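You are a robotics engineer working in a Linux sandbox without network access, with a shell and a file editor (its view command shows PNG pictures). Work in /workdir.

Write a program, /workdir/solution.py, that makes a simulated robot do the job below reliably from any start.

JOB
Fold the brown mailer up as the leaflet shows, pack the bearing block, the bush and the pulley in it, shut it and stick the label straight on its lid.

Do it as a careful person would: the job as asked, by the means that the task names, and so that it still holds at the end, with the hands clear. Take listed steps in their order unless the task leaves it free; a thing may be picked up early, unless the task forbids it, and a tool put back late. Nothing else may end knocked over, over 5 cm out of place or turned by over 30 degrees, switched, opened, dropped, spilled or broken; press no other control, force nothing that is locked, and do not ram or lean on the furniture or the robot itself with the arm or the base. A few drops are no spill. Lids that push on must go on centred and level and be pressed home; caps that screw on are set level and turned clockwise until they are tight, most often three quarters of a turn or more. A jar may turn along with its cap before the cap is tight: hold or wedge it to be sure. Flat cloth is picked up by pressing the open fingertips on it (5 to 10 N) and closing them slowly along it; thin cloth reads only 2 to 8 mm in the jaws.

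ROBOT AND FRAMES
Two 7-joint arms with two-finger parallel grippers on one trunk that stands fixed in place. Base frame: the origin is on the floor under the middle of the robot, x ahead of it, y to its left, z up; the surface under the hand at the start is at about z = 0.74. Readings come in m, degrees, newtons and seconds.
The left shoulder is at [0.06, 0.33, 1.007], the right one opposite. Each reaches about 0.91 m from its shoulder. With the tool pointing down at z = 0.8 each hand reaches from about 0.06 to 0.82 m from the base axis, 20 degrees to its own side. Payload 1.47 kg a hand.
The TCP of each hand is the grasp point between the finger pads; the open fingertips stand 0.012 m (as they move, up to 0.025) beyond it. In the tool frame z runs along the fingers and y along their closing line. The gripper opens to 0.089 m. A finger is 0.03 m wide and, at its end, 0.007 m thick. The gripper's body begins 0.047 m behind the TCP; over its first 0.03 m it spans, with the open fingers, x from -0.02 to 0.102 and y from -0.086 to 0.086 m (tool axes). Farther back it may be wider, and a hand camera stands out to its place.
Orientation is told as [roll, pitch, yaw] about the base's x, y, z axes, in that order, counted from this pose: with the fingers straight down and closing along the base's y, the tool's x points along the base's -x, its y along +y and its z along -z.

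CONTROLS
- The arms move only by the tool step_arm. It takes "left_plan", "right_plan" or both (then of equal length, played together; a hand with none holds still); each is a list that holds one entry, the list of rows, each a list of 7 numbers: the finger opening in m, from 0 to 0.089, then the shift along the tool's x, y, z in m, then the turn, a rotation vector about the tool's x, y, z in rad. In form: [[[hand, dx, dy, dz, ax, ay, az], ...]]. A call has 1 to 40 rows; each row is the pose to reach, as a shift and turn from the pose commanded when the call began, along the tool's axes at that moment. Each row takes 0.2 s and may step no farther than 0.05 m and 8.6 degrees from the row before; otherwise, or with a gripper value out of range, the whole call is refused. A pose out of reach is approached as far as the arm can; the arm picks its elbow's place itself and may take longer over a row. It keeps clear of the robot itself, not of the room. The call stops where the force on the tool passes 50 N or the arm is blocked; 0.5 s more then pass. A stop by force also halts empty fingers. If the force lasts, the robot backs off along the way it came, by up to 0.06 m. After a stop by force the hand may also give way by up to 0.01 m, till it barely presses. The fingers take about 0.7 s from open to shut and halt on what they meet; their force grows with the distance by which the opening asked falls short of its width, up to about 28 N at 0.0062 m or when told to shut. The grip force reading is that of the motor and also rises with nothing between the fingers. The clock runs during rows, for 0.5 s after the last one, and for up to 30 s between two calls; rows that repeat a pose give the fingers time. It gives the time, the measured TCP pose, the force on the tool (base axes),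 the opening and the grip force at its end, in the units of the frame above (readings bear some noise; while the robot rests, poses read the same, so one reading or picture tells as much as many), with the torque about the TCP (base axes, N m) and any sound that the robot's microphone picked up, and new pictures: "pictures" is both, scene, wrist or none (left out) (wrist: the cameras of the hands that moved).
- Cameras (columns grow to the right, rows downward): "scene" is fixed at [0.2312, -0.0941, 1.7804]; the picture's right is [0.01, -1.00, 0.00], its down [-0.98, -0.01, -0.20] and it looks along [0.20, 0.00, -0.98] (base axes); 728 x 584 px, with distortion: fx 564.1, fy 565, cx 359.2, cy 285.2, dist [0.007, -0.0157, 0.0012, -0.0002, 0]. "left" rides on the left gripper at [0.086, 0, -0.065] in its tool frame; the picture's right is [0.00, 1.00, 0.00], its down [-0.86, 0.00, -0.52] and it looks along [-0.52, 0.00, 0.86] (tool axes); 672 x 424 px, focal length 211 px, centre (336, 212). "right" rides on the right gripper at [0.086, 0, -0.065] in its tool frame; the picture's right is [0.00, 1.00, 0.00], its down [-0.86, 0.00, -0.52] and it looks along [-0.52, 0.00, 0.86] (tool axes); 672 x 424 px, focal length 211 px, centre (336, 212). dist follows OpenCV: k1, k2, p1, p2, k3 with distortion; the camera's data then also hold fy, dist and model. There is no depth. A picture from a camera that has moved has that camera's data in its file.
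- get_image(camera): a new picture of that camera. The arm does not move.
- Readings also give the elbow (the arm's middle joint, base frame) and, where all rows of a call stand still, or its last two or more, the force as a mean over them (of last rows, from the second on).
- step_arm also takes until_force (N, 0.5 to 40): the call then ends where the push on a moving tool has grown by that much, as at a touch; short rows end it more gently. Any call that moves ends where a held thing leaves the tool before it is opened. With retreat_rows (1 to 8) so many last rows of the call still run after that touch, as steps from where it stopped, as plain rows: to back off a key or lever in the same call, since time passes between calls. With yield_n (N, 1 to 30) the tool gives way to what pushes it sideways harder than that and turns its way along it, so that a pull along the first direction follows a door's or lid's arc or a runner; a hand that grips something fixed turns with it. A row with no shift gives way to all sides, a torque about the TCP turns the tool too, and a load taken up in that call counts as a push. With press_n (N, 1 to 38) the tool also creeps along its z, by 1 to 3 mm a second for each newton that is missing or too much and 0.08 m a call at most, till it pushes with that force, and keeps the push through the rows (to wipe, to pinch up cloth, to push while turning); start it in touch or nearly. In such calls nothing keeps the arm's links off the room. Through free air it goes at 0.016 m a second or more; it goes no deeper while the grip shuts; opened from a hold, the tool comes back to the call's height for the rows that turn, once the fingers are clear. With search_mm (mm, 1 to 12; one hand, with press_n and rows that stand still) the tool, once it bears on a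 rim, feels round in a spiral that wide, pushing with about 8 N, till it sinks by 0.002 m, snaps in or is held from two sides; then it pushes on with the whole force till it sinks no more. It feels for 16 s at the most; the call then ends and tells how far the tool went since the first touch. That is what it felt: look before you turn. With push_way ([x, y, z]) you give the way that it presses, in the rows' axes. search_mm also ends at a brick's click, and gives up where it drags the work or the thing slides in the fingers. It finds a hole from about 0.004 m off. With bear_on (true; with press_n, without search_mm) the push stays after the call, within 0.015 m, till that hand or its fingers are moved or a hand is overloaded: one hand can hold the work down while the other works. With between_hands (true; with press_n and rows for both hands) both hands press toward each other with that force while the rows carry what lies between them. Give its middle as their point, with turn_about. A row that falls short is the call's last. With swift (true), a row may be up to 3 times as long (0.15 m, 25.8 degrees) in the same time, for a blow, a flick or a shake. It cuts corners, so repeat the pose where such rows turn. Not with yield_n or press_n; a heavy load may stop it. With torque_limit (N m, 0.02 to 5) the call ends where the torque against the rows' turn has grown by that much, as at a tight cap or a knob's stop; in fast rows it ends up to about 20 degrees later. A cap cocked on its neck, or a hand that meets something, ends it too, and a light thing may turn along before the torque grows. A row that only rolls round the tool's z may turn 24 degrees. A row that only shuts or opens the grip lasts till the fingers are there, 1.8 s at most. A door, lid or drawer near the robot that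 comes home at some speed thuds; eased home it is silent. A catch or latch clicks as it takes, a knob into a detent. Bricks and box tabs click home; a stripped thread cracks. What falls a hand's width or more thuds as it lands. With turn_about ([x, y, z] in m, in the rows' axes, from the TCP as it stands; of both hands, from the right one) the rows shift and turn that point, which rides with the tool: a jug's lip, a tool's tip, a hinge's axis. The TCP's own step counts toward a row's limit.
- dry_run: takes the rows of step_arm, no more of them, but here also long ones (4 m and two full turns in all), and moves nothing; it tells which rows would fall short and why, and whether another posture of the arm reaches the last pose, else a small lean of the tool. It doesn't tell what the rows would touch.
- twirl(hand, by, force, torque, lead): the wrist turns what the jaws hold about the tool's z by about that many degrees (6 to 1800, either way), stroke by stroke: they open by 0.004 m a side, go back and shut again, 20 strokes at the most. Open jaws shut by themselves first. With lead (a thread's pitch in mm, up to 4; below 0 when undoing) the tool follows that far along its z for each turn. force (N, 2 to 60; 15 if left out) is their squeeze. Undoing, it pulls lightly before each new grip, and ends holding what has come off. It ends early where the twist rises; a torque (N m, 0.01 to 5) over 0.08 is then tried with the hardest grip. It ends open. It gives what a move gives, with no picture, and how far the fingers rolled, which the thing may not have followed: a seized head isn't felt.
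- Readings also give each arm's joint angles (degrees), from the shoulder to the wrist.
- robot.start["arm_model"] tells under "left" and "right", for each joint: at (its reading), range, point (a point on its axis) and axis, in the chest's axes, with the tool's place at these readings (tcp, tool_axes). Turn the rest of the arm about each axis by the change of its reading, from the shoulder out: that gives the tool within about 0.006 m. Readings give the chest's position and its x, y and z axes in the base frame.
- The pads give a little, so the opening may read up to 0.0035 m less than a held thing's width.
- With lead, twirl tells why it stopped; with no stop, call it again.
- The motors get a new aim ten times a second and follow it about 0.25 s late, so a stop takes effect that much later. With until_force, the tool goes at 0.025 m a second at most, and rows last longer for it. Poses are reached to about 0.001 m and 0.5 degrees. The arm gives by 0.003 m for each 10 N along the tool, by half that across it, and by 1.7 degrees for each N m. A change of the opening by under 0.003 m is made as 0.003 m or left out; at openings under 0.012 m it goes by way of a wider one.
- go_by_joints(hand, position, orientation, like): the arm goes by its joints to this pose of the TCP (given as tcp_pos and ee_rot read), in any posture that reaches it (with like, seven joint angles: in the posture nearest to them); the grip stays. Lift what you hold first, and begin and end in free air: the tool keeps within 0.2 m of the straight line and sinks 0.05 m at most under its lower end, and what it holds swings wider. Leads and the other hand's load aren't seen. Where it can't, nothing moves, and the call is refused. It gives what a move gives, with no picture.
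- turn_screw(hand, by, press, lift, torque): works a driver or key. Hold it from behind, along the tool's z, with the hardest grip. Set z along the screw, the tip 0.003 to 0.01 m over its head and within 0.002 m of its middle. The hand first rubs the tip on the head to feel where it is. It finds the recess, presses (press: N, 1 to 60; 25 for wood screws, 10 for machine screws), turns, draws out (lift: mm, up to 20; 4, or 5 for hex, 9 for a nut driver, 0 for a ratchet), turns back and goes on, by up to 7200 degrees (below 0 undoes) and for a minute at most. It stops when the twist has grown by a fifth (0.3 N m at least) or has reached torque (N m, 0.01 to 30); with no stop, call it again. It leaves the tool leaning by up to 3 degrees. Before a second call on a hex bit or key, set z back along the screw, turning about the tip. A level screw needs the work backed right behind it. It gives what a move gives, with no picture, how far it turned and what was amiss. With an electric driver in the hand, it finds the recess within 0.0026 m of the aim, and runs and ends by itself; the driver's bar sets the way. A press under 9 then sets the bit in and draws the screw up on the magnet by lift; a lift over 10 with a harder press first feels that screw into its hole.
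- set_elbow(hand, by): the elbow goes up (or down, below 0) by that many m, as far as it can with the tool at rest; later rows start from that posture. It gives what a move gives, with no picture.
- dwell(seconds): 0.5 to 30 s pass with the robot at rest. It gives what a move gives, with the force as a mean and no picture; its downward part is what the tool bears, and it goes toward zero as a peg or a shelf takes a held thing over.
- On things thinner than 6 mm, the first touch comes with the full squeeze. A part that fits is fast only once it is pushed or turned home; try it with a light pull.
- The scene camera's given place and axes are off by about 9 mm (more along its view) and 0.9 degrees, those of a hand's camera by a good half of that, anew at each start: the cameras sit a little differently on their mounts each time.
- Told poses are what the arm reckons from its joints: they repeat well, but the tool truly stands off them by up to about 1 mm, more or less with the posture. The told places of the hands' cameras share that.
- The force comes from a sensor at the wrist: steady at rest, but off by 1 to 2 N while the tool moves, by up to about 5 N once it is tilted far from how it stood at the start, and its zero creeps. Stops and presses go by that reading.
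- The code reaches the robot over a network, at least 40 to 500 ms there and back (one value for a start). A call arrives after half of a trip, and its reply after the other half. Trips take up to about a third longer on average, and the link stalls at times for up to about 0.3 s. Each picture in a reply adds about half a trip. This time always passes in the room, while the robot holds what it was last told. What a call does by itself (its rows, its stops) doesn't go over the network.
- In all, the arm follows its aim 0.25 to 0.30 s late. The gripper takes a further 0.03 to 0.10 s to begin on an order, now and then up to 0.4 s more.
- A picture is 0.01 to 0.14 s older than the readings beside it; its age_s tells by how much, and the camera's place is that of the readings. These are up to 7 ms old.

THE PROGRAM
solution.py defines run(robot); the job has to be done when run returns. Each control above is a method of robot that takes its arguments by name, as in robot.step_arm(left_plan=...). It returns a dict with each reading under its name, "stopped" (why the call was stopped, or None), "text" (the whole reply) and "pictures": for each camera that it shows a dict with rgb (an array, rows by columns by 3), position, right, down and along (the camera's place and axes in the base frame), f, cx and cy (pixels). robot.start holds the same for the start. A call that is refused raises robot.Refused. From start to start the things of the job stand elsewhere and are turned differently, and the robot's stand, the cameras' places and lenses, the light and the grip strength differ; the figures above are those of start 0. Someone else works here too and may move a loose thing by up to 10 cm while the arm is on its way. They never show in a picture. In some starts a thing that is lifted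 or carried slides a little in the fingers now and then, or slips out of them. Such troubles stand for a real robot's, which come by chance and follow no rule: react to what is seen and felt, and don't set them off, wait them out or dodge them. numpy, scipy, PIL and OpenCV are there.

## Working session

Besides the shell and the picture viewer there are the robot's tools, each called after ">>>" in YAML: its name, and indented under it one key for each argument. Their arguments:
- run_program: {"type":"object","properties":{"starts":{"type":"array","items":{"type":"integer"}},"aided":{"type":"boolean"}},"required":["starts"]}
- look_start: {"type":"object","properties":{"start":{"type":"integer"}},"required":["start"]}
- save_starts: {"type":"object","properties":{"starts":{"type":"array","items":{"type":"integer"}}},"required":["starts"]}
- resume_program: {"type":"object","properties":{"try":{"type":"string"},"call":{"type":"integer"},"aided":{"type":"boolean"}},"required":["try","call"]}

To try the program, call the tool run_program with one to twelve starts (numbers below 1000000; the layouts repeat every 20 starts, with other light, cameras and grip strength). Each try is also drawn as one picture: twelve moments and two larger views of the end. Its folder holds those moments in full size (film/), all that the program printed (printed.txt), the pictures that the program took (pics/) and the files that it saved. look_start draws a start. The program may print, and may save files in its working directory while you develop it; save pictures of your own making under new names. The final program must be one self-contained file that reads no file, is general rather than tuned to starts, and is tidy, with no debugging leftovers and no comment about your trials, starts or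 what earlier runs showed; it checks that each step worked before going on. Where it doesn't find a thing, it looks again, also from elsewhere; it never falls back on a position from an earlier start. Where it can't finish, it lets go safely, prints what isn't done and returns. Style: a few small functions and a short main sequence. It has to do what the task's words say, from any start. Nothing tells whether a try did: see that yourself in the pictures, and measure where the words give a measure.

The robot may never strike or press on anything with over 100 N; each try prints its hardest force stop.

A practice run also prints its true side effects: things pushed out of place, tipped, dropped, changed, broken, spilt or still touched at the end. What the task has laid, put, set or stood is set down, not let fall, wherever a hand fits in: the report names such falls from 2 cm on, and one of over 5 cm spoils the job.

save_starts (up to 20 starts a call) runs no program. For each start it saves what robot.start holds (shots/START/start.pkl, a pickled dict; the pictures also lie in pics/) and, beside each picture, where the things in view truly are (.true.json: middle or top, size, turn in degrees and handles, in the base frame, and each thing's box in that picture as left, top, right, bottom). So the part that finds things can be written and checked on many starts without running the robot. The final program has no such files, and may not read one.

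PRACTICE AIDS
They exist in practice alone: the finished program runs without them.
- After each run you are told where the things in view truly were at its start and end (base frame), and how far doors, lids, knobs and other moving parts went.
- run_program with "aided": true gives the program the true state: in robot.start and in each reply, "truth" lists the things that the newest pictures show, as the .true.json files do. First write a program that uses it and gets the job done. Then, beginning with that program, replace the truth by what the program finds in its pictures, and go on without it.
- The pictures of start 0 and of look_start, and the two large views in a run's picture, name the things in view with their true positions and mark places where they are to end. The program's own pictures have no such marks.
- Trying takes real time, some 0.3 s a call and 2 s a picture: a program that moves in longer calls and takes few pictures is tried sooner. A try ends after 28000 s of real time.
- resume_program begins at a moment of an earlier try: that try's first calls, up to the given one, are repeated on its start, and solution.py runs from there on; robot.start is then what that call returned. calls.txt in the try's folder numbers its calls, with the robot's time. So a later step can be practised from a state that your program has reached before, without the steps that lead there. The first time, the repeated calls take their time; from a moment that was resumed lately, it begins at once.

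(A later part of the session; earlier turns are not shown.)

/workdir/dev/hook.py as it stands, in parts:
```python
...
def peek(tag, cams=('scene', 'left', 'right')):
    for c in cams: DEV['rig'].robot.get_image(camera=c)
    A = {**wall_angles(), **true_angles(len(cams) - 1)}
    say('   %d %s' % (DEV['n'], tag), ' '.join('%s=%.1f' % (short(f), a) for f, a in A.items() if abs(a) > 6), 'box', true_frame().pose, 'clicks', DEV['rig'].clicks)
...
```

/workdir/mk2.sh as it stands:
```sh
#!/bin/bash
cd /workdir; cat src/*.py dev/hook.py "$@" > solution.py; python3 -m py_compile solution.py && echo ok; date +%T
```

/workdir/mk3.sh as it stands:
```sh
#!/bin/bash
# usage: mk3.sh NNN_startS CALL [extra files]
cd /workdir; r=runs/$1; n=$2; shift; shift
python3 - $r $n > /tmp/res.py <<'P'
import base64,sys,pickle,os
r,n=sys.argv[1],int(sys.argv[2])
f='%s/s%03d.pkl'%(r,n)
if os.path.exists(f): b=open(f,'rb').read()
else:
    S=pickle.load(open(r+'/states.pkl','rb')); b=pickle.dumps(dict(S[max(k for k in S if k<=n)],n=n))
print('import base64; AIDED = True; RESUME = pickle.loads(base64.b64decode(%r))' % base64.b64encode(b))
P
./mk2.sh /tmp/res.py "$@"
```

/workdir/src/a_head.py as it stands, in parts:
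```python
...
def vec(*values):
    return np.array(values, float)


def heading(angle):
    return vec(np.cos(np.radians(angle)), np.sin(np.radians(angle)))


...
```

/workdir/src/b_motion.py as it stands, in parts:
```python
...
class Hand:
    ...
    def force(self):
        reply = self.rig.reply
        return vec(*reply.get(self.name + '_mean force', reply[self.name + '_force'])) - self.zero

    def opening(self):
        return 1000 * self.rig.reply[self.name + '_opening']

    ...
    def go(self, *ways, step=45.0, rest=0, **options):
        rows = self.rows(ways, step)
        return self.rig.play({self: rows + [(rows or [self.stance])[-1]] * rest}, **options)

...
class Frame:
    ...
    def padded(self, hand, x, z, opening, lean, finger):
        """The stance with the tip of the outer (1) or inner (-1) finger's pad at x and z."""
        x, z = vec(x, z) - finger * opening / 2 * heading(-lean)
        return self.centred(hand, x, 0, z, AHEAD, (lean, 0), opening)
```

```bash
cd /workdir; for s in 25 27 26 30; do echo "--- $s"; sed -n '/===== lock a side wall/,/===== pack/p' runs/115_start$s/log.txt | grep  "=====\|roll_side\|raise_side\|flatten\|draw_walls\|LOOK inspect" | cut -c1-190 | grep -v "tip \[2[0-9][0-9]\|tip \[110\|tip \[4[0-9]\." | sed 's/<close_side//; s/squeeze<//; s/ q3.*q7 [0-9-]*//' | head -34; done
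```

```text
--- 25
===== lock a side wall 163
164 t=435 draw_walls r tip [98.6  1.8] 90.2 err [0.6 0.8 0.2] F [-0.6 -0.7] -0.4 op 46.0 
165 t=435 LOOK confirm<draw_walls [0.88]  at [476.   83.   89.4] tilt 0 err [-0.7 -0.   0. ] fw=77/76 bw=78/78 feR=80/87 feL=84/87 beR=85/87 beL=87/87
166 t=438 draw_walls r tip [98.7  1.6] 70.0 err [0.7 0.6 0. ] F [-0.3 -0.4] -0.3 op 46.0 
167 t=440 draw_walls r tip [99.3  2.5] 60.4 err [0.6 0.6 1.6] F [-0.1  0.9] 2.3 op 46.0 
168 t=441 draw_walls r tip [99.8  2.1] 57.5 err [ 0.5 -0.6  2.7] F [0.5 0.1] 5.1 op 38.7 
169 t=443 draw_walls r tip [100.1   1.9] 54.9 err [ 0.  -1.7  4.2] F [ 0.2 -0.1] 6.5 op 28.8 
170 t=444 draw_walls r tip [100.7   2.2] 52.6 err [-0.  -2.4  6. ] F [-0.5 -0.6] 8.6 op 23.5 
171 t=447 draw_walls r tip [101.9   4. ] 45.7 err [ 0.  -1.9  5.6] F [-0. -1.] 11.0 op 18.5 
172 t=448 back_off<draw_walls r tip [103.1  -2.6] 100.6 err [1.2 0.1 0.6] F [0.2 0.3] -0.2 op 17.5 
173 t=452 draw_walls r tip [111.3 -19.8] 120.1 err [1.3 0.2 0.1] F [-0.3  0.1] 0.2 op 20.8 
191 t=496 roll_side l tip [85.2 -2.6] 41.7 err [ 4.  -2.6  4.7] F [5.3 5.7] 20.9 op 46.0 
192 t=499 flatten_side l tip [85.6 20. ] 33.2 err [-3.9 -6.   7.2] F [-3.7 -3.2] 14.3 op 30.0 
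193 t=502 flatten_side l tip [80.8 18.4] 31.4 err [0. 0. 0.] F [1.  3.2] 8.0 op 42.8 stopped in row 7 (left hand): the force on the tool passed its limit at 55 N (the rea
200 t=513 LOOK inspect [0.61, 0.91]  at [467.   99.   83.1] tilt 0 err [-0.4 -0.2 -0.1] fw=85/84 bw=83/84 feR=74/76 feL=82/86 beR=84/-99 beL=86/86 owL=52/51 rL=12/50 iwL=71/47
201 t=518 draw_walls r tip [97.   0.8] 88.3 err [-1.  -0.2 -1.7] F [-0.3 -0.2] -0.5 op 46.5 
202 t=518 LOOK confirm<draw_walls [0.62]  at [467.   99.   83.1] tilt 0 err [-0.2  0.  -0.1] fw=84/84 bw=83/84 feR=73/76 feL=82/86 beR=82/82 beL=86/86 owL=51/51 rL=12/50 iwL=74/47
203 t=520 draw_walls r tip [97.6  0.7] 68.4 err [-0.4 -0.3 -1.6] F [-0.3 -0.3] -0.2 op 46.5 
204 t=522 draw_walls r tip [97.7  1.3] 58.9 err [-1.2 -0.5  0. ] F [0.1 0.7] 3.1 op 46.5 
205 t=524 draw_walls r tip [98.3  1. ] 56.4 err [-1.3 -1.5  1.5] F [0.  0.5] 5.6 op 38.7 
206 t=526 draw_walls r tip [99.1  1.2] 53.5 err [-1.4 -2.1  2.8] F [-0.  -0.2] 7.5 op 32.0 
207 t=528 draw_walls r tip [99.6  1.1] 50.6 err [-1.7 -2.9  4. ] F [ 0.1 -0.7] 9.0 op 25.5 
208 t=530 draw_walls r tip [99.6  1.5] 47.3 err [-3.  -3.8  7.1] F [ 0.8 -0. ] 14.6 op 18.5 
209 t=532 back_off<draw_walls r tip [99.  -4.7] 98.3 err [-0.6  0.3 -1.7] F [0.2 0.1] -0.2 op 17.5 
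210 t=536 draw_walls r tip [109.4 -20.5] 118.8 err [-0.6 -0.5 -1.2] F [-0.1  0.5] 0.3 op 20.8 
216 t=550 raise_side l tip [164.7  -0.6] 56.7 err [-0.1 -0.6 -0.6] F [0.3 0.3] -0.3 op 74.7 
217 t=556 raise_side l tip [81.3 -0.6] 37.1 err [ 0.  -0.6  0.1] F [ 0.1 -0. ] 0.7 op 42.5 
218 t=559 flatten_side l tip [88.9 25.4] 26.1 err [-0.6 -0.6  0.1] F [-1.2  0.3] 0.8 op 21.5 
219 t=562 flatten_side l tip [87.7 23. ] 16.8 err [ 0.8 -9.4 12.3] F [1.9 2.6] 27.0 op 39.5 
220 t=565 flatten_side l tip [86.6 25.9] 25.8 err [ 0.1 -0.1 -0.1] F [-1.3  0.2] -0.1 op 29.3 
235 t=600 LOOK inspect [0.68, 0.87]  at [467.  100.   83.1] tilt 0 err [-0.8 -0.3 -0.1] fw=89/89 bw=87/88 feR=70/74 feL=89/90 beR=81/-99 beL=89/90 owL=90/90 rL=91/89 iwL=90/90
===== lock a side wall 235
251 t=644 roll_side r tip [80.9  0.1] 37.9 err [-0.4  0.1  0.9] F [-0.8  0.1] 2.4 op 42.5 
253 t=649 flatten_side r tip [87.3 25.9] 26.6 err [-2.2 -0.1  0.7] F [-3.3  0.5] 2.0 op 22.7 
--- 27
===== lock a side wall 113
114 t=285 draw_walls r tip [98.   1.5] 90.3 err [-0.   0.5  0.3] F [-0.2 -0.4] -0.6 op 46.1 
115 t=285 LOOK confirm<draw_walls [0.89]  at [463.  117.   90.6] tilt 0 err [ 0.  -0.8 -0.1] fw=78/77 bw=76/77 feR=85/86 feL=79/84 beR=89/86 beL=87/86
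116 t=287 draw_walls r tip [98.6  1.5] 70.4 err [0.6 0.5 0.4] F [ 0.1 -0.3] -0.4 op 46.1 
117 t=289 draw_walls r tip [98.8  2.4] 60.2 err [0.1 0.6 1.4] F [-0.  1.] 2.4 op 46.1 
118 t=290 draw_walls r tip [99.5  2.5] 57.8 err [-0.  -0.3  3.1] F [-0.   0.2] 5.4 op 38.9 
119 t=291 draw_walls r tip [99.6  3.3] 53.6 err [-0.6 -0.4  3.1] F [ 0.1 -0.1] 6.0 op 32.4 
120 t=293 draw_walls r tip [100.2   3.5] 51.1 err [-0.8 -0.9  4.8] F [-0.2 -0.7] 7.9 op 24.8 
121 t=294 draw_walls r tip [100.6   2.9] 48.2 err [-1.6 -3.   8.5] F [-0.3 -0.8] 13.1 op 18.4 
122 t=295 back_off<draw_walls r tip [101.3  -3. ] 99.4 err [ 0.7  0.4 -0.6] F [0.  0.2] -0.0 op 17.6 
141 t=335 roll_side l tip [84.6 -2.1] 40.7 err [ 3.4 -2.1  3.7] F [5.5 0.5] 9.6 op 47.5 
142 t=338 flatten_side l tip [86.2 20.5] 32.6 err [-3.3 -5.5  6.6] F [-4.6 -3.6] 14.1 op 33.1 
143 t=340 flatten_side l tip [80.1 19.3] 30.6 err [0. 0. 0.] F [-0.4  2.1] 8.0 op 46.1 stopped in row 7 (left hand): the force on the tool passed its limit at 53 N (the re
151 t=350 LOOK inspect [0.62, 0.88]  at [456. 129.  86.] tilt 0 err [ 0.2 -0.6 -0. ] fw=85/84 bw=83/84 feR=77/79 feL=78/85 beR=84/-99 beL=87/86 owL=51/51 rL=27/51 iwL=71/46
152 t=354 draw_walls r tip [97.8  1.4] 90.2 err [-0.2  0.4  0.2] F [-0.2 -0.3] -0.1 op 46.1 
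153 t=354 LOOK confirm<draw_walls [0.61]  at [456. 129.  86.] tilt 0 err [-0.3 -0.  -0.2] fw=84/84 bw=84/84 feR=77/79 feL=78/85 beR=83/82 beL=86/86 owL=51/51 rL=24/51 iwL=69/46
154 t=356 draw_walls r tip [98.  1.] 69.9 err [ 0.   0.  -0.1] F [-0.1 -0.3] -0.2 op 46.1 
155 t=357 draw_walls r tip [98.6  2.7] 59.8 err [-0.2  0.9  1. ] F [0.2 0.6] 2.2 op 45.7 
156 t=359 draw_walls r tip [99.2  1.5] 57.4 err [-0.5 -1.   2.7] F [0.5 0.5] 5.6 op 38.9 
157 t=360 draw_walls r tip [99.1  1.7] 55.2 err [-1.4 -1.6  4.7] F [ 0.  -0.2] 7.6 op 31.7 
158 t=361 draw_walls r tip [100.4   1.6] 52.7 err [-0.9 -2.5  6.3] F [-0.3 -0.6] 10.0 op 24.8 
159 t=362 draw_walls r tip [99.8  0.7] 50.2 err [-2.9 -4.7 10.4] F [ 0.7 -0.9] 16.0 op 17.6 
160 t=364 back_off<draw_walls r tip [100.1  -5.7] 100.3 err [ 0.3 -0.2  0.3] F [0.2 0.3] 0.5 op 17.6 
167 t=379 raise_side l tip [164.4   0.6] 57.3 err [-0.4  0.6 -0. ] F [0.7 0. ] -0.6 op 74.9 
168 t=384 raise_side l tip [81.  -0.1] 37.0 err [-0.3 -0.1 -0. ] F [-0.3 -0.2] 0.8 op 42.1 
169 t=388 flatten_side l tip [89.5 26. ] 25.5 err [ 0.  -0.  -0.5] F [-1.6 -1.4] 0.2 op 22.7 
170 t=390 flatten_side l tip [87.9 23.4] 16.8 err [ 1.1 -8.7 11.6] F [3.4 2.3] 28.9 op 39.6 
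171 t=393 flatten_side l tip [86.2 25.8] 25.9 err [-0.3 -0.2 -0. ] F [-1.5 -0.3] -0.1 op 29.2 
190 t=436 LOOK inspect [0.89, 0.89]  at [456. 129.  86.] tilt 0 err [ 0.2 -0.3  0.1] fw=89/89 bw=87/88 feR=74/78 feL=89/90 beR=81/-99 beL=89/90 owL=89/90 rL=91/89 iwL=90/91
===== lock a side wall 190
205 t=472 roll_side r tip [81.9  0. ] 37.8 err [0.7 0.  0.8] F [0.1 0.5] 2.0 op 42.5 
206 t=475 flatten_side r tip [86.5 25.6] 27.7 err [-3.  -0.4  1.7] F [-4.6 -2.1] 2.3 op 25.2 
208 t=479 flatten_side r tip [85.2 23.5] 17.2 err [-6.6 -7.8 15.8] F [-2.2  0.2] 28.1 op 40.0 
209 t=481 flatten_side r tip [86.3 25.9] 25.6 err [-0.2 -0.1 -0.3] F [-0.   0.8] 1.2 op 28.8 
--- 26
===== lock a side wall 180
181 t=432 draw_walls r tip [98.2  1. ] 89.7 err [ 0.2 -0.  -0.3] F [-0.5 -0.7] -0.5 op 46.1 
182 t=432 LOOK confirm<draw_walls [0.89]  at [474.  -17.   93.4] tilt 0 err [-0.1  0.6 -0.1] fw=77/76 bw=77/76 feR=83/85 feL=80/84 beR=88/87 beL=84/87
183 t=435 draw_walls r tip [97.7  1.1] 69.7 err [-0.3  0.1 -0.3] F [-0.3 -0.6] -0.2 op 46.1 
184 t=436 draw_walls r tip [98.6  2.1] 59.9 err [0.2 0.1 0.9] F [0.2 1. ] 2.0 op 46.1 
185 t=438 draw_walls r tip [98.4  2.6] 57.4 err [-0.4 -0.3  2.2] F [0.7 0.3] 5.3 op 38.4 
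186 t=440 draw_walls r tip [98.3  2.7] 54.9 err [-1.  -1.1  3.6] F [1.2 0.1] 7.6 op 32.5 
187 t=441 draw_walls r tip [98.7  2.8] 52.7 err [-0.9 -1.9  5.3] F [ 0.3 -0.2] 9.7 op 24.5 
188 t=442 draw_walls r tip [98.9  2.6] 49.4 err [-1.5 -3.6  8.2] F [-0. -1.] 14.4 op 18.4 
189 t=444 back_off<draw_walls r tip [99.  -3.8] 99.5 err [ 0.1 -0.2 -0.5] F [0.3 0.3] 0.1 op 17.7 
190 t=447 draw_walls r tip [109.3 -19.9] 119.6 err [-0.7  0.1 -0.4] F [0.1 0.4] 0.1 op 20.4 
207 t=484 roll_side l tip [81.7  0.7] 38.0 err [0.4 0.7 1. ] F [-0.7  0.6] 1.6 op 42.0 
208 t=487 flatten_side l tip [88.  24.8] 27.8 err [-1.5 -1.2  1.9] F [-4.  -2.2] 2.8 op 23.6 
210 t=491 flatten_side l tip [86.2 23.9] 17.4 err [-3.8 -7.9 14.3] F [0.8 5.1] 29.0 op 39.9 
211 t=494 flatten_side l tip [86.5 26.1] 25.3 err [-0.   0.1 -0.6] F [-0.5  2.2] -0.0 op 29.6 
223 t=515 LOOK inspect [0.84, 0.86]  at [474. -16.  94.] tilt 0 err [-0.6 -0.3 -0.1] fw=89/88 bw=86/87 feR=80/84 feL=89/90 beR=87/85 beL=89/-99 owL=90/90 rL=91/86 iwL=90/93
===== lock a side wall 223
238 t=554 roll_side r tip [81.   0.2] 37.7 err [-0.2  0.2  0.7] F [-0.4  0.5] 1.9 op 42.3 
239 t=557 flatten_side r tip [87.8 25.9] 26.7 err [-1.7 -0.1  0.8] F [-2.4 -0.7] 1.9 op 23.6 
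241 t=561 flatten_side r tip [86.2 23.8] 17.0 err [-2.4 -8.7 13.6] F [-0.3  0.6] 27.9 op 39.6 
242 t=563 flatten_side r tip [86.9 26. ] 25.8 err [ 0.4  0.  -0.1] F [-0.7  0.5] 0.7 op 29.2 
253 t=583 LOOK inspect [0.89, 0.82]  at [475.  -17.   93.4] tilt 0 err [-0.2 -0.3  0. ] fw=90/90 bw=88/-99 feR=90/90 beR=89/-99 owR=89/90 rR=91/88 rL=90/86 iwR=90/92
===== pack the bearing block 253
--- 30
===== lock a side wall 160
161 t=378 draw_walls r tip [97.8  0.6] 90.0 err [-0.2 -0.4  0. ] F [-0.2 -0.2] -0.4 op 46.4 
162 t=378 LOOK confirm<draw_walls [0.93]  at [474.   -2.   87.7] tilt 0 err [0.3 0.  0. ] fw=77/76 bw=78/78 feR=84/85 feL=83/84 beR=89/87 beL=88/86
163 t=381 draw_walls r tip [97.9  1.2] 69.9 err [-0.1  0.2 -0.1] F [-0.1 -0.3] -0.2 op 46.4 
164 t=382 draw_walls r tip [98.8  2.4] 59.8 err [0.2 0.5 0.8] F [-0.1  1. ] 2.8 op 46.4 
165 t=383 draw_walls r tip [98.7  1.4] 57.7 err [-0.3 -1.4  2.5] F [0.5 0.5] 4.9 op 39.3 
166 t=385 draw_walls r tip [98.7  1.9] 55.0 err [-0.9 -1.7  3.7] F [ 0.1 -0.1] 6.6 op 29.2 
167 t=386 draw_walls r tip [98.8  1.4] 53.0 err [-1.3 -3.   5.6] F [ 1.  -0.6] 9.4 op 24.5 
168 t=388 draw_walls r tip [99.   1.5] 49.8 err [-2.  -4.3  8.6] F [ 0.4 -1.2] 14.6 op 16.0 
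169 t=389 back_off<draw_walls r tip [99.2 -4.5] 99.7 err [ 0.2  0.1 -0.3] F [0.2 0. ] -0.2 op 18.9 
170 t=392 draw_walls r tip [109.9 -20.6] 120.0 err [-0.1 -0.6 -0. ] F [-0.1  0.5] -0.0 op 18.9 
187 t=429 roll_side l tip [80.8  0.7] 37.6 err [-0.5  0.7  0.6] F [-0.2  0.2] 1.5 op 42.0 
189 t=435 flatten_side l tip [89.1 27. ] 26.2 err [-0.4  1.   0.3] F [0.1 1.3] -0.3 op 23.6 
190 t=437 flatten_side l tip [86.5 22.7] 17.1 err [-2.6 -9.6 13.9] F [2.  1.3] 26.2 op 37.2 
191 t=440 flatten_side l tip [86.9 26.1] 25.5 err [ 0.4  0.1 -0.4] F [ 2.5 -0.3] -0.4 op 27.5 
202 t=459 LOOK inspect [0.95, 0.92]  at [475.   -1.   88.3] tilt 0 err [ 0.6  0.7 -0.3] fw=89/89 bw=87/87 feR=81/84 feL=89/90 beR=88/-99 beL=89/90 owL=89/90 rL=91/86 iwL=90/94
===== lock a side wall 202
218 t=498 roll_side r tip [81.5  0.4] 37.5 err [0.3 0.4 0.5] F [-0.4  0.2] 2.1 op 42.3 
219 t=502 flatten_side r tip [87.5 25.5] 26.6 err [-2.  -0.5  0.6] F [-4.2 -0.8] 1.1 op 23.6 
221 t=506 flatten_side r tip [85.6 23.6] 17.0 err [-4.  -8.3 13.6] F [1.2 2.2] 27.7 op 39.9 
222 t=508 flatten_side r tip [86.1 25.7] 25.5 err [-0.4 -0.3 -0.4] F [0.4 0.7] 0.4 op 29.6 
234 t=530 LOOK inspect [0.89, 0.85]  at [479.   -1.   88.3] tilt 0 err [ 0.2  0.7 -0.4] fw=90/90 bw=88/-99 feR=89/90 beR=89/-99 owR=90/90 rR=91/88 rL=90/86 iwR=90/91 iwL=90/93
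===== pack the bearing block 234
```

```bash
cd /workdir; cat > dev/x17.py <<'E'
def experiment(rig, box, parts, label, edge):
    hand = rig.left
    def outer(x, z, opening=36, lean=20):
        return box.padded(hand, x, z, opening, lean, 1)
    def over(angle, opening, lean):
        return outer(*(vec(96.5, 71.3) + 47 * heading(angle)), opening, lean)
    def inner(x, z, lean=0):
        return box.padded(hand, x, z, 102.5 - x, lean, -1)
    def pk(tag):
        peek('%s F %s op %.1f' % (tag, hand.force(), hand.opening()), ['left', 'right'])
    pk('start')
    for i, way in enumerate((over(150, 36, 25), over(175, 36, 30), over(175, 0, 30), outer(52, 76, 0, 0), inner(51, 77, -3), inner(50, 66), inner(50, 55), inner(55, 46), inner(60, 37))):
        hand.go(way, step=10, rest=1); pk(i)
E
./mk3.sh 115_start27 140 dev/x17.py
```

```text
ok
17:47:51
```

>>> resume_program:
  try: "115_start27"
  call: 140
  aided: true

```text
start 27: the program ran to its end; ended at 345 s after 29 calls; force stops 0; side effects: ship box is still touched; ship box right side is still touched; ship box right inner is still touched; ship box left front ear is still touched; picture: runs/121_start27/film.png
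truly, at the start (base frame, m): brown mailer middle [0.413, 0.144, 0.741], turned -58.0 degrees; bearing block middle [0.47, 0.55, 0.748], turned -89.0 degrees; brown mailer inside top [0.416, 0.146, 0.743], turned -58.0 degrees; bush middle [0.34, 0.58, 0.748], turned -97.0 degrees; pulley middle [0.451, 0.467, 0.748], turned 1.0 degrees; label middle [0.407, -0.296, 0.815], turned -68.0 degrees; brown mailer right outer wall middle [0.482, 0.033, 0.741], turned to -0.0 degrees (shut 90.0, open 0.0); brown mailer right wall top middle [0.5, 0.004, 0.741], turned to 0.0 degrees (shut 90.0, open 0.0); brown mailer right front ear middle [0.404, -0.002, 0.741], turned to -0.0 degrees (shut 90.0, open 0.0); brown mailer right inner wall middle [0.518, -0.025, 0.741], turned to 0.0 degrees (shut 90.0, open 0.0); brown mailer right back ear middle [0.547, 0.087, 0.741], turned to 0.0 degrees (shut 90.0, open 0.0); brown mailer front wall middle [0.34, 0.098, 0.741], turned to 0.0 degrees (shut 90.0, open 0.0); brown mailer back wall middle [0.485, 0.189, 0.741], turned to -0.0 degrees (shut 90.0, open 0.0); brown mailer right lid wing middle [0.615, 0.14, 0.741], turned to 0.0 degrees (shut 90.0, open 0.0); brown mailer left inner wall middle [0.307, 0.313, 0.741], turned to 0.0 degrees (shut 90.0, open 0.0); brown mailer lid middle [0.557, 0.233, 0.741], turned to -0.0 degrees (shut 90.0, open 0.0)
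truly, at the end (base frame, m): brown mailer middle [0.463, 0.117, 0.741], turned 90.0 degrees; bearing block middle [0.47, 0.55, 0.748], turned -89.0 degrees; brown mailer inside top [0.459, 0.117, 0.743], turned 90.0 degrees; bush middle [0.34, 0.58, 0.748], turned -97.0 degrees; pulley middle [0.451, 0.467, 0.748], turned 1.0 degrees; label middle [0.407, -0.296, 0.815], turned -68.0 degrees; brown mailer right inner wall middle [0.463, 0.194, 0.791], turned to 121.7 degrees (shut 90.0, open 0.0); brown mailer right wall top middle [0.463, 0.218, 0.808], turned to 12.2 degrees (shut 90.0, open 0.0); brown mailer right outer wall middle [0.463, 0.217, 0.773], turned to 86.6 degrees (shut 90.0, open 0.0); brown mailer right back ear middle [0.43, 0.212, 0.774], turned to 88.9 degrees (shut 90.0, open 0.0); brown mailer right front ear middle [0.496, 0.212, 0.774], turned to 88.9 degrees (shut 90.0, open 0.0); brown mailer left front ear middle [0.498, 0.019, 0.774], turned to 83.3 degrees (shut 90.0, open 0.0); brown mailer left back ear middle [0.431, 0.018, 0.774], turned to 82.2 degrees (shut 90.0, open 0.0); brown mailer front wall middle [0.521, 0.117, 0.773], turned to 84.1 degrees (shut 90.0, open 0.0); brown mailer back wall middle [0.407, 0.116, 0.773], turned to 84.9 degrees (shut 90.0, open 0.0); brown mailer left outer wall middle [0.464, -0.013, 0.742], turned to 0.2 degrees (shut 90.0, open 0.0)
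truly, parts that move: brown mailer right outer wall turns from 90 (shut) to 0 (open) degrees: -0 at the start, -0.1 to 90.4 on the way, 86.6 at the end; brown mailer right wall top turns from 90 (shut) to 0 (open) degrees: 0 at the start, -0.2 to 16.4 on the way, 12.2 at the end; brown mailer right front ear turns from 90 (shut) to 0 (open) degrees: -0 at the start, -1 to 162.4 on the way, 88.9 at the end; brown mailer right inner wall turns from 90 (shut) to 0 (open) degrees: 0 at the start, 0 to 121.7 on the way, 121.7 at the end; brown mailer right back ear turns from 90 (shut) to 0 (open) degrees: 0 at the start, -18.5 to 164.4 on the way, 88.9 at the end; brown mailer front wall turns from 90 (shut) to 0 (open) degrees: 0 at the start, 0 to 139.9 on the way, 84.1 at the end; brown mailer back wall turns from 90 (shut) to 0 (open) degrees: -0 at the start, -0 to 144.3 on the way, 84.9 at the end; brown mailer right lid wing turns from 90 (shut) to 0 (open) degrees: 0 at the start, 0 to 1.4 on the way, 1.2 at the end
   142 start F [0.3 0.1 1.9] op 36.4 fw=84.1 bw=84.9 feR=83.1 beR=82.2 owL=86.6 rL=12.2 iwL=38.2 box [463.  117.   90.6] clicks 0
   145 0 F [-0.5  0.2  2.6] op 36.4 fw=84.1 bw=84.9 feR=83.1 beR=82.2 owL=90.4 rL=15.0 iwL=44.6 box [463.  117.   90.6] clicks 0
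   148 1 F [ 0.1 -0.3  2.6] op 36.0 fw=84.1 bw=84.9 feR=83.1 beR=82.2 owL=90.3 rL=16.4 iwL=71.9 box [463.  117.   90.6] clicks 0
   151 2 F [-0.7  0.1  1.7] op 0.0 fw=84.1 bw=84.9 feR=83.2 feL=88.8 beR=82.2 beL=88.9 owL=86.3 rL=13.9 iwL=78.6 box [463.  117.   90.6] clicks 0
   154 3 F [-0.1 -0.1  1.7] op 0.0 fw=84.1 bw=84.9 feR=83.2 feL=88.6 beR=82.2 beL=88.6 owL=84.8 rL=12.9 iwL=78.3 box [463.  117.   90.6] clicks 0
   157 4 F [-0.5 -0.3  1.4] op 51.1 fw=84.1 bw=84.9 feR=83.2 feL=88.7 beR=82.2 beL=88.8 owL=85.6 rL=11.9 iwL=78.1 box [463.  117.   90.6] clicks 0
   160 5 F [-0.3 -0.3  2.1] op 51.1 fw=84.1 bw=84.9 feR=83.3 feL=88.9 beR=82.2 beL=89.0 owL=86.7 rL=12.7 iwL=87.1 box [463.  117.   90.6] clicks 0
   163 6 F [ 0.4 -0.7  2. ] op 51.1 fw=84.1 bw=84.9 feR=83.3 feL=89.4 beR=82.2 beL=89.4 owL=89.2 rL=12.8 iwL=98.0 box [463.  117.   90.6] clicks 0
   166 7 F [-0.5 -0.3  2. ] op 47.2 fw=84.1 bw=84.9 feR=83.3 feL=89.3 beR=82.2 beL=89.3 owL=88.6 rL=12.7 iwL=109.0 box [463.  117.   90.6] clicks 0
   169 8 F [-0.6 -0.4  2. ] op 42.8 fw=84.1 bw=84.9 feR=83.3 feL=88.9 beR=82.2 beL=88.9 owL=86.6 rL=12.2 iwL=121.7 box [463.  117.   90.6] clicks 0
steps  end@169
label [-412.4   60.1] yaw 21 [0.815, 0.816]
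```

```bash
cd /workdir; grep -h -B5 "passed its limit" runs/115_start30/log.txt | cut -c1-200; grep -l "passed its limit" runs/*/log.txt | while read f; do grep "passed its limit" $f | awk -v f=$f '{print f, $3, $4}' ; done | tail -30; grep -h "pry l tip \[ *3[0-9.]* *-[0-9]*\.[0-9]*\] [45][0-9]\." runs/115*/log.txt | cut -c1-130
```

```text
78 t=163 pry<start_creases l tip [ 121.4 -130.2] 130.5 err [ 1.4 -0.2  0.5] F [0.2 0.1] 0.0 op 0.0 q3 -5 q7 106 
79 t=166 lever<pry l tip [  31.8 -131.5] 9.2 err [-0.2 -0.5 -0.1] F [-0.1  0.2] -0.0 op 0.0 q3 -4 q7 114 
80 t=168 lever<pry l tip [  31.8 -124. ] -0.1 err [-0.2  0.   0.6] F [ 0.5 -0.6] 1.1 op 0.0 q3 -4 q7 114 
81 t=170 bear<lever l tip [  31.8 -122.7] 0.0 err [ 1.5 -9.8  7.2] F [  0.1 -13. ] 4.2 op 0.0 q3 -4 q7 114 
82 t=171 bear<lever l tip [  31.8 -122.2] -0.2 err [ 2.2 -9.9  5.9] F [ -0.2 -15.3] 2.3 op 0.0 q3 -4 q7 114 
83 t=172 lever<pry l tip [  31.6 -120.7] 0.0 err [0. 0. 0.] F [0.1 0.5] 1.1 op 0.0 q3 -4 q7 114 stopped in row 2 (right hand): the force on the tool passed its limit at 50 N (the readings are from aft
runs/072_start3/log.txt drag<slide l
runs/072_start3/log.txt drag<slide r
runs/072_start3/log.txt drag<slide l
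runs/072_start3/log.txt drag<slide r
runs/072_start3/log.txt drag<slide l
runs/072_start3/log.txt drag<slide r
runs/073_start3/log.txt _run<run l
runs/073_start3/log.txt _run<run r
runs/073_start3/log.txt arm was
runs/075_start3/log.txt _run<run l
runs/075_start3/log.txt _run<run r
runs/075_start3/log.txt arm was
runs/079_start0/log.txt seat_side<close_side l
runs/079_start0/log.txt seat_side<close_side l
runs/080_start4/log.txt shove<slide l
runs/080_start4/log.txt shove<slide l
runs/080_start4/log.txt shove<slide l
runs/080_start4/log.txt shove<slide r
runs/083_start4/log.txt trial<_run r
runs/095_start25/log.txt bear<hold r
runs/095_start25/log.txt seat_side<close_side l
runs/095_start29/log.txt lay_label<stick_label r
runs/097_start27/log.txt flatten<stand l
runs/097_start27/log.txt flatten<stand l
runs/115_start23/log.txt lever<pry l
runs/115_start25/log.txt squeeze<flatten_side l
runs/115_start27/log.txt squeeze<flatten_side l
runs/115_start30/log.txt lever<pry l
runs/116_start23/log.txt experiment<run r
runs/116_start23/log.txt arm was
145 t=349 lever<pry l tip [ 33.6 -82.5] 54.8 err [-0.1 -8.5  9.5] F [ 0.6 -8.3] 11.0 op 0.0 q3 13 q7 127 
104 t=212 lever<pry l tip [ 33.4 -81.8] 55.6 err [ 0.8 -8.1  8.7] F [ 0.2 -7.8] 10.5 op 0.0 q3 30 q7 116 
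102 t=234 lever<pry l tip [ 34.3 -81.1] 54.7 err [ 1.2 -7.8 10.3] F [ 2.4 -7.6] 11.2 op 0.0 q3 -7 q7 110 
118 t=248 lever<pry l tip [ 33.9 -83.8] 56.5 err [ -0.3 -10.1  12.9] F [ 0.1 -9.7] 13.1 op 0.0 q3 -20 q7 116 
51 t=110 lever<pry l tip [ 33.  -82.5] 54.4 err [-0.4 -8.2  9.1] F [ 1.5 -8.9] 11.5 op 0.0 q3 21 q7 119 
99 t=199 lever<pry l tip [ 34.4 -83.7] 56.3 err [  0.2 -10.1  11.8] F [-0.6 -9.7] 13.0 op 0.0 q3 -6 q7 116 
```

```bash
cd /workdir; grep -H "moved\|slipped\|left the" runs/*/printed.txt | cut -c1-160 | tail -30; ls runs/115_start25; grep -h "PART" runs/115*/log.txt | awk '{print $0}' | grep "pick" | cut -c1-170 | head -40
```

```text
runs/010_start17/printed.txt:  >> stopped in row 3 (left hand): the held thing left the tool; the commanded pose is now the measured one
runs/011_start17/printed.txt:  >> stopped in row 8 (left hand): the held thing left the tool; the commanded pose is now the measured one
runs/026_start17/printed.txt:Refused: it found no way there; nothing moved
runs/033_start17/printed.txt:  >> t=62 stopped in row 1 (left hand): the held thing left the tool; the commanded pose is now the measured one
runs/035_start13/printed.txt:  >> t=34 stopped in row 1 (left hand): the held thing left the tool; the commanded pose is now the measured one
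runs/036_start13/printed.txt:  >> t=39 stopped in row 5 (left hand): the held thing left the tool; the commanded pose is now the measured one
runs/036_start13/printed.txt:  >> t=73 stopped in row 4 (left hand): the held thing left the tool; the commanded pose is now the measured one
runs/037_start13/printed.txt:  >> t=38 stopped in row 5 (left hand): the held thing left the tool; the commanded pose is now the measured one
runs/037_start13/printed.txt:  >> t=70 stopped in row 5 (left hand): the held thing left the tool; the commanded pose is now the measured one
runs/039_start16/printed.txt:  >> t=38 stopped in row 4 (left hand): the held thing left the tool; the commanded pose is now the measured one
runs/039_start16/printed.txt:  >> t=70 stopped in row 5 (left hand): the held thing left the tool; the commanded pose is now the measured one
runs/039_start16/printed.txt:  >> t=90 stopped in row 5 (left hand): the held thing left the tool; the commanded pose is now the measured one
runs/047_start16/printed.txt:  >> t=228 stopped in row 4 (right hand): the held thing left the tool; the commanded pose is now the measured one
runs/050_start16/printed.txt:  >> t=226 stopped in row 4 (right hand): the held thing left the tool; the commanded pose is now the measured one
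runs/054_start16/printed.txt:  >> t=221 stopped in row 6 (right hand): the held thing left the tool; the commanded pose is now the measured one
runs/058_start16/printed.txt:  >> t=245 stopped in row 3 (left hand): the held thing left the tool; the commanded pose is now the measured one
runs/061_start16/printed.txt:  >> t=271 stopped in row 3 (left hand): the held thing left the tool; the commanded pose is now the measured one
runs/072_start3/printed.txt:slide the blank into place: the bush slipped out
runs/080_start2/printed.txt:    raise Trouble(f'the {name} slipped out')
runs/080_start2/printed.txt:<run_path>.Trouble: the pulley slipped out
runs/080_start3/printed.txt:    raise Trouble(f'the {name} slipped out')
runs/080_start3/printed.txt:<run_path>.Trouble: the bush slipped out
runs/080_start5/printed.txt:    raise Trouble(f'the {name} slipped out')
runs/080_start5/printed.txt:<run_path>.Trouble: the pulley slipped out
runs/115_start25/printed.txt:pack the bush: it slipped out
calls.txt
film
film.png
log.txt
pics
printed.txt
solution.py
states.pkl
v006.pkl
v008.pkl
v019.pkl
v030.pkl
v042.pkl
v050.pkl
v053.pkl
v060.pkl
v063.pkl
v069.pkl
v072.pkl
v078.pkl
v083.pkl
v096.pkl
v108.pkl
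v112.pkl
v121.pkl
v125.pkl
v133.pkl
v138.pkl
v148.pkl
v153.pkl
v163.pkl
v165.pkl
v178.pkl
v200.pkl
v202.pkl
v215.pkl
v235.pkl
v238.pkl
v265.pkl
v268.pkl
v275.pkl
v282.pkl
v285.pkl
v288.pkl
v296.pkl
v304.pkl
v309.pkl
v312.pkl
v315.pkl
v322.pkl
v329.pkl
v332.pkl
v335.pkl
v342.pkl
v349.pkl
v352.pkl
v355.pkl
v358.pkl
v361.pkl
v364.pkl
v371.pkl
v374.pkl
v381.pkl
v384.pkl
v391.pkl
v394.pkl
v405.pkl
v407.pkl
v410.pkl
v418.pkl
v419.pkl
v432.pkl
v434.pkl
v436.pkl
v438.pkl
v472.pkl
v474.pkl
8 PART find_part<pick bearing block true [295. 192. 748.] tilt 0 inbox [-253.7 -108.3] err [-2.7  0.2  0. ]
19 PART find_part<pick bush true [443. 233. 748.] tilt 0 inbox [-304.5   36.7] err [  2.  -1. -13.]
30 PART find_part<pick pulley true [587. 106. 748.] tilt 0 inbox [-187.4  188.8] err [ -2.  -1. -67.]
8 PART find_part<pick bearing block true [618. 259. 748.] tilt 0 inbox [-171.5  178.3] err [-1.4  0.3 -0.3]
19 PART find_part<pick bush true [514. 471. 748.] tilt 0 inbox [-352.8   27. ] err [ 2.  0. -7.]
30 PART find_part<pick pulley true [353. 366. 748.] tilt 0 inbox [-212.6 -104.5] err [-1. -1.  4.]
8 PART find_part<pick bearing block true [387. 309. 748.] tilt 0 inbox [-337.     0.7] err [-0.6 -3.2  0.4]
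19 PART find_part<pick bush true [554. 287. 748.] tilt 0 inbox [-267.   153.9] err [ 2. -1. 43.]
30 PART find_part<pick pulley true [643. 234. 748.] tilt 0 inbox [-190.3  223.5] err [-2. -1. 88.]
268 PART find_part<pick bearing block true [393. 430. 748.] tilt 0 inbox [319.3 115.2] err [-2. -1.  0.]
288 PART find_part<pick bush true [549. 421. 748.] tilt 0 inbox [329.5 -41.6] err [ 2. -1. 44.]
296 PART find_part<pick bush true [549. 417. 748.] tilt 0 inbox [325.6 -42.1] err [  2.5  -0.5 -89. ]
315 PART find_part<pick bush true [507. 295. 748.] tilt 0 inbox [199.7 -14.5] err [ 1. -1. 50.]
335 PART find_part<pick pulley true [633. 490. 748.] tilt 0 inbox [ 408.3 -116.6] err [-1. -1. 88.]
8 PART find_part<pick bearing block true [382. 260. 748.] tilt 0 inbox [ -89.2 -218.2] err [-2.4  0.8  0.5]
19 PART find_part<pick bush true [472. 285. 748.] tilt 0 inbox [-174.6 -180.2] err [ 1.  -1.  57.6]
30 PART find_part<pick pulley true [623. 231. 748.] tilt 0 inbox [-256.7  -42.5] err [-1. -2. 40.]
256 PART find_part<pick bearing block true [382. 370. 748.] tilt 0 inbox [392.1  69.7] err [-2. -1.  0.]
276 PART find_part<pick bush true [489. 380. 748.] tilt 0 inbox [395.8 -37.3] err [ 1.  0. 31.]
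296 PART find_part<pick pulley true [621. 341. 748.] tilt 0 inbox [ 349.  -167.2] err [-1. -1. 42.]
222 PART find_part<pick bearing block true [470. 550. 748.] tilt 0 inbox [420.3  22.4] err [ 0.  3. -1.]
243 PART find_part<pick bush true [340. 580. 748.] tilt 0 inbox [440.3 152.8] err [  2.  -1. -83.]
263 PART find_part<pick pulley true [451. 467. 748.] tilt 0 inbox [336.4  32.7] err [ -2.   0. -46.]
8 PART find_part<pick bearing block true [502. 297. 748.] tilt 0 inbox [-250.1  196.5] err [-2.8  0.6 -0.4]
19 PART find_part<pick pulley true [629. 259. 748.] tilt 0 inbox [-140.   270.3] err [ -1.   0. -34.]
237 PART find_part<pick bearing block true [402. 340. 748.] tilt 0 inbox [337.7  89. ] err [-2. -1.  0.]
258 PART find_part<pick bush true [575. 397. 748.] tilt 0 inbox [401.2 -81.7] err [  2.5   0.5 -42. ]
278 PART find_part<pick pulley true [471. 420. 748.] tilt 0 inbox [420.4  22.2] err [ -1.   0. -34.]
```

```bash
cd /workdir; for s in 25 27 30; do grep "FITS\|^label" runs/115_start$s/log.txt | cut -c1-220; done; grep -h "FITS.*aim_label" runs/11[0-4]*/log.txt | cut -c1-220
```

```text
6 FITS fits<find_label [0.0, 0.33, 0.0, 0.45, 0.0, 0.0] from [ 574.  -360.   132.    75.5    0. ] by [-2.3  1.7 -4.4  0.   0. ] err [-2.2  0.1 -0.4  0.5]
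407 FITS fits<find_label [0.54] from [ 574.  -362.   128.    75.5    0. ] by [ 0.7  0.2 -0.3  0.   0. ] err [-0.7  0.  -0.3  0.5]
410 FITS fits<take_label [0.49] from [ 573.4 -361.6  127.7   75.5    0. ] by [1.  0.6 0.1 0.  0. ] err [ 0.3  0.7 -0.3  0.5]
419 FITS fits<aim_label [0.53] from [466.6  90.6  83.2 118.9  35. ] by [ 1.  -0.2  1.8  0.  -2.4] err [-2.2 -2.1  3.   6.9]
434 FITS fits<laid_label [0.82, 0.77] from [468.1 114.7  82.9  65.5   0. ] by [-0.  -0.3 -0.6  0.   0. ] err [-0.3 -0.5  0.2  1.5]
436 FITS fits<laid_label [0.82, 0.77] from [468.1 114.6  82.4  65.5   0. ] by [ 0.1 -0.3 -0.2  0.   0. ] err [-0.3 -0.5  0.2  1.5]
474 FITS fits<laid_label [0.85, 0.68] from [468.5 114.2  82.9  65.5   0. ] by [ 0.3 -0.2 -0.5  0.   0. ] err [-0.4 -0.8  0.3  1.5]
label [15.1 -0.2] yaw -1 [0.802, 0.806]
6 FITS fits<find_label [0.0, 0.47, 0.0, 0.47, 0.0, 0.0] from [ 408.  -292.   112.    75.5    0. ] by [-2.6  0.6  0.4  0.   0. ] err [ 0.7 -1.8  0.4  0.5]
335 FITS fits<find_label [0.53] from [ 408.  -294.   112.    75.5    0. ] by [-1.4  0.5  0.7  0.   0. ] err [ 0.1 -1.2  0.7  0.5]
338 FITS fits<take_label [0.51] from [ 408.1 -295.5  112.7   75.5    0. ] by [ 0.5  0.6 -0.   0.   0. ] err [ 0.6 -0.6  0.6  0.5]
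347 FITS fits<aim_label [0.56] from [457.7 121.5  86.1 118.9  35. ] by [ 3.3 -0.8  2.1 -0.3 -4.1] err [ 0.8 -1.7  3.2  7.5]
361 FITS fits<laid_label [0.84, 0.81] from [458.9 143.2  85.2  65.5   0. ] by [-0.2 -0.1  0.1  0.   0. ] err [-0.1 -0.   0.4  1.5]
363 FITS fits<laid_label [0.81, 0.81] from [459.  142.5  85.2  65.5   0. ] by [0.5 0.  0.1 0.  0. ] err [-0.  -0.1  0.3  1.5]
401 FITS fits<laid_label [0.81, 0.9] from [458.9 142.6  85.6  65.5   0. ] by [ 0.1 -0.1 -0.2  0.   0. ] err [-0.3 -0.1  0.4  1.5]
label [14. -0.] yaw -1 [0.802, 0.806]
6 FITS fits<find_label [0.0, 0.52, 0.0, 0.82, 0.0, 0.0] from [ 432.  -432.    84.    75.5    0. ] by [-2.3  0.9 -0.7  0.   0. ] err [1.6 1.3 0.3 0.5]
350 FITS fits<find_label [0.53] from [ 432.  -436.    84.    75.5    0. ] by [ 0.   0.8 -0.5  0.   0. ] err [-0.   0.8  0.5  0.5]
352 FITS fits<take_label [0.53] from [ 431.2 -435.9   83.5   75.5    0. ] by [ 0.8 -0.2 -0.2  0.   0. ] err [0.8 0.6 0.4 0.5]
361 FITS fits<aim_label [0.7] from [479.6  44.4  87.7 118.9 -35. ] by [-4.6 -0.3 -2.4 -6.1  5.9] err [-2.3  0.2 -3.7  0.7]
376 FITS fits<laid_label [0.88, 0.83] from [479.   23.   90.   65.5   0. ] by [-0.9  0.1 -1.7  0.   0. ] err [0.1 0.1 0.3 1.5]
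378 FITS fits<laid_label [0.88, 0.83] from [479.   23.   90.   65.5   0. ] by [-0.9  0.1 -1.7  0.   0. ] err [0.1 0.1 0.3 1.5]
417 FITS fits<laid_label [0.82, 0.83] from [479.   21.7  87.4  65.5   0. ] by [0.5 0.1 0.7 0.  0. ] err [0.2 0.  0.1 1.5]
label [24.1 -1. ] yaw 0 [0.802, 0.806]
394 FITS fits<aim_label [0.49] from [475.8 163.4  88.  118.9  35. ] by [-1.2 -2.5  0.  -0.1  3.1] err [-3.8 -2.4  1.   5.8]
```

```bash
cd /workdir; sed -n '/===== slide the blank/,/===== start the/p' runs/115_start24/log.txt | cut -c1-150 | grep "stand_back\|LOOK insp\|slide" | awk '{$2="";print}' | head -50
```

```text
=====  the blank into place 39
40  slide<prepare l tip [-165.3 -83.8] 15.5 err [0.7 0.2 0.1] F [-0.1 0.1] 0.1 op 0.0 q3 71 q7 -12
40  slide<prepare r tip [-166.2 84.4] 15.2 err [-0.2 0.4 -0.2] F [ 0.2 -0.1] 0.1 op 0.0 q3 -1 q7 59
42  LOOK confirm<slide [0.77, 0.21] at [ 404. 135. -103.9] tilt 0 err [ 1. -0.1 0.2]
44  slide<prepare l tip [-70.3 198. ] 5.1 err [0. 0.3 0.7] F [0.1 0.2] 0.3 op 0.0 q3 153 q7 -126
44  slide<prepare r tip [ -1.8 -146. ] 4.4 err [-0.6 -0.4 -0. ] F [-0.2 -0.3] 0.0 op 0.0 q3 -2 q7 165
45  back_off<stand_back r tip [-145. 76.3] 66.1 err [-0. 0. 0.] F [0. 0.1] 0.1 op 0.0 q3 -3 q7 167
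46  back_off<stand_back l tip [-138.1 -76.3] 100.7 err [-0.1 -0.4 0.7] F [-0.2 0.4] 0.3 op 0.0 q3 141 q7 -118
47  back_off<stand_back r tip [-138.8 77.2] 99.5 err [-0.7 0.8 -0.5] F [-0.1 0.2] -0.5 op 0.0 q3 -4 q7 168
48  stand_back<inspect l tip [ 69.8 -176.2] 170.4 err [-0. 0.2 0.4] F [ 0.3 -0.3] 0.1 op 88.8 q3 130 q7 9
48  stand_back<inspect r tip [115.1 177.8] 170.7 err [-0.8 -0.2 0.7] F [-0.1 -0. ] 0.4 op 88.8 q3 -6 q7 35
51  LOOK inspect<prepare [0.77, 0.7] at [435. 162. 153.2] tilt 0 err [-0.4 -0.7 -0.1]
52  slide<prepare l tip [166. 84.3] 15.2 err [ 0. 0.3 -0.2] F [-0.2 -0.3] 0.0 op 0.0 q3 41 q7 90
52  slide<prepare r tip [166. -83.2] 17.7 err [-0. 0.8 -0. ] F [-0.1 -0.3] 0.2 op 0.0 q3 -1 q7 -10
54  LOOK confirm<slide [0.12, 0.63] at [435. 162. 153.2] tilt 0 err [ 0. -0.2 -0.1]
56  slide<prepare l tip [ 115.4 -136.7] 4.2 err [-0.3 0.2 -0.2] F [-0.4 0. ] 0.1 op 0.0 q3 22 q7 28
56  slide<prepare r tip [162.1 76.7] 3.9 err [-0.9 0.8 -0.5] F [-0. -0.2] 0.1 op 0.0 q3 -13 q7 39
57  back_off<stand_back l tip [136.6 76.3] 100.1 err [-0.7 0.4 0.1] F [-0. -0.1] -0.1 op 0.0 q3 22 q7 14
58  back_off<stand_back r tip [138.3 -74.3] 99.7 err [ 0.5 0.7 -0.3] F [ 0.5 -0.1] -0.8 op 0.0 q3 -13 q7 40
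59  stand_back<inspect l tip [171.1 -19.8] 170.0 err [-0.3 0.2 0. ] F [-0.2 -0.1] -0.3 op 88.8 q3 22 q7 86
59  stand_back<inspect r tip [228.9 -18.8] 170.1 err [0.3 1.2 0.1] F [-0. 0.3] 0.0 op 88.8 q3 -27 q7 119
61  LOOK inspect<prepare [0.79, 0.78] at [465. 148. 90.6] tilt 0 err [-0.1 -1. -0.1]
62  slide<prepare l tip [165.8 84.1] 15.5 err [-0.2 0.1 0.1] F [ 0.1 -0.2] 0.2 op 0.0 q3 26 q7 28
62  slide<prepare r tip [166.5 -83.1] 15.2 err [ 0.5 0.9 -0.2] F [-0.8 -0.2] -0.4 op 0.0 q3 -14 q7 36
64  LOOK confirm<slide [0.75, 0.65] at [465. 148. 90.6] tilt 0 err [-0.7 -0.2 -0.1]
65  slide<prepare l tip [190. 69.4] 4.5 err [ 0.1 -0.2 0.1] F [0. 0.3] 0.5 op 0.0 q3 23 q7 29
65  slide<prepare r tip [127.7 -79.3] 4.2 err [ 0.3 0.4 -0.2] F [-0.2 -0.2] 0.1 op 0.0 q3 -12 q7 39
66  back_off<stand_back r tip [138.3 -74.6] 100.0 err [0.3 1. 0. ] F [ 0.1 -0.3] -0.2 op 0.0 q3 -12 q7 40
67  back_off<stand_back l tip [137.7 75.8] 100.3 err [0.1 0. 0.3] F [0.3 0.2] 0.3 op 0.0 q3 23 q7 14
68  stand_back<inspect l tip [171.2 -19.3] 170.1 err [-0.1 0.7 0.1] F [ 0.2 -0.1] 0.3 op 88.8 q3 23 q7 86
68  stand_back<inspect r tip [229.2 -19.2] 170.4 err [0.5 0.8 0.4] F [-0.1 -0.2] 0.0 op 88.8 q3 -29 q7 118
70  LOOK inspect<prepare [0.78, 0.79] at [466. 159. 90.6] tilt 0 err [-0.1 -0.9 0.1]
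71  slide<prepare l tip [165.9 83.6] 15.6 err [-0.1 -0.4 0.2] F [ 0.1 -0.3] 0.1 op 0.0 q3 26 q7 27
71  slide<prepare r tip [166.8 -83.2] 15.8 err [0.8 0.8 0.4] F [-0.3 -0.2] 0.0 op 0.0 q3 -14 q7 36
73  LOOK confirm<slide [0.71, 0.61] at [466. 159. 90.6] tilt 0 err [-0.7 -0.2 0. ]
74  slide<prepare l tip [179.1 70.1] 4.4 err [-0. -0.2 -0. ] F [0. 0.1] 0.0 op 0.0 q3 25 q7 29
74  slide<prepare r tip [138.7 -77.3] 4.6 err [0.2 1. 0.2] F [ 0.1 -0.1] 0.0 op 0.0 q3 -14 q7 39
75  back_off<stand_back l tip [137.4 76.2] 100.1 err [-0.3 0.5 0.1] F [-0.4 0.1] -0.1 op 0.0 q3 24 q7 14
76  back_off<stand_back r tip [138.1 -74.4] 99.7 err [-0. 0.7 -0.3] F [ 0. -0.5] -0.6 op 0.0 q3 -16 q7 39
77  stand_back<inspect l tip [170.9 -19.4] 170.4 err [-0.4 0.6 0.4] F [-0.1 0.3] 0.4 op 88.8 q3 24 q7 86
77  stand_back<inspect r tip [228.8 -19.2] 170.6 err [0.1 0.8 0.6] F [-0.1 -0. ] 0.1 op 88.8 q3 -30 q7 118
79  LOOK inspect<prepare [0.74, 0.8] at [468. 165. 90.] tilt 0 err [ 0.6 -0.8 0.1]
```

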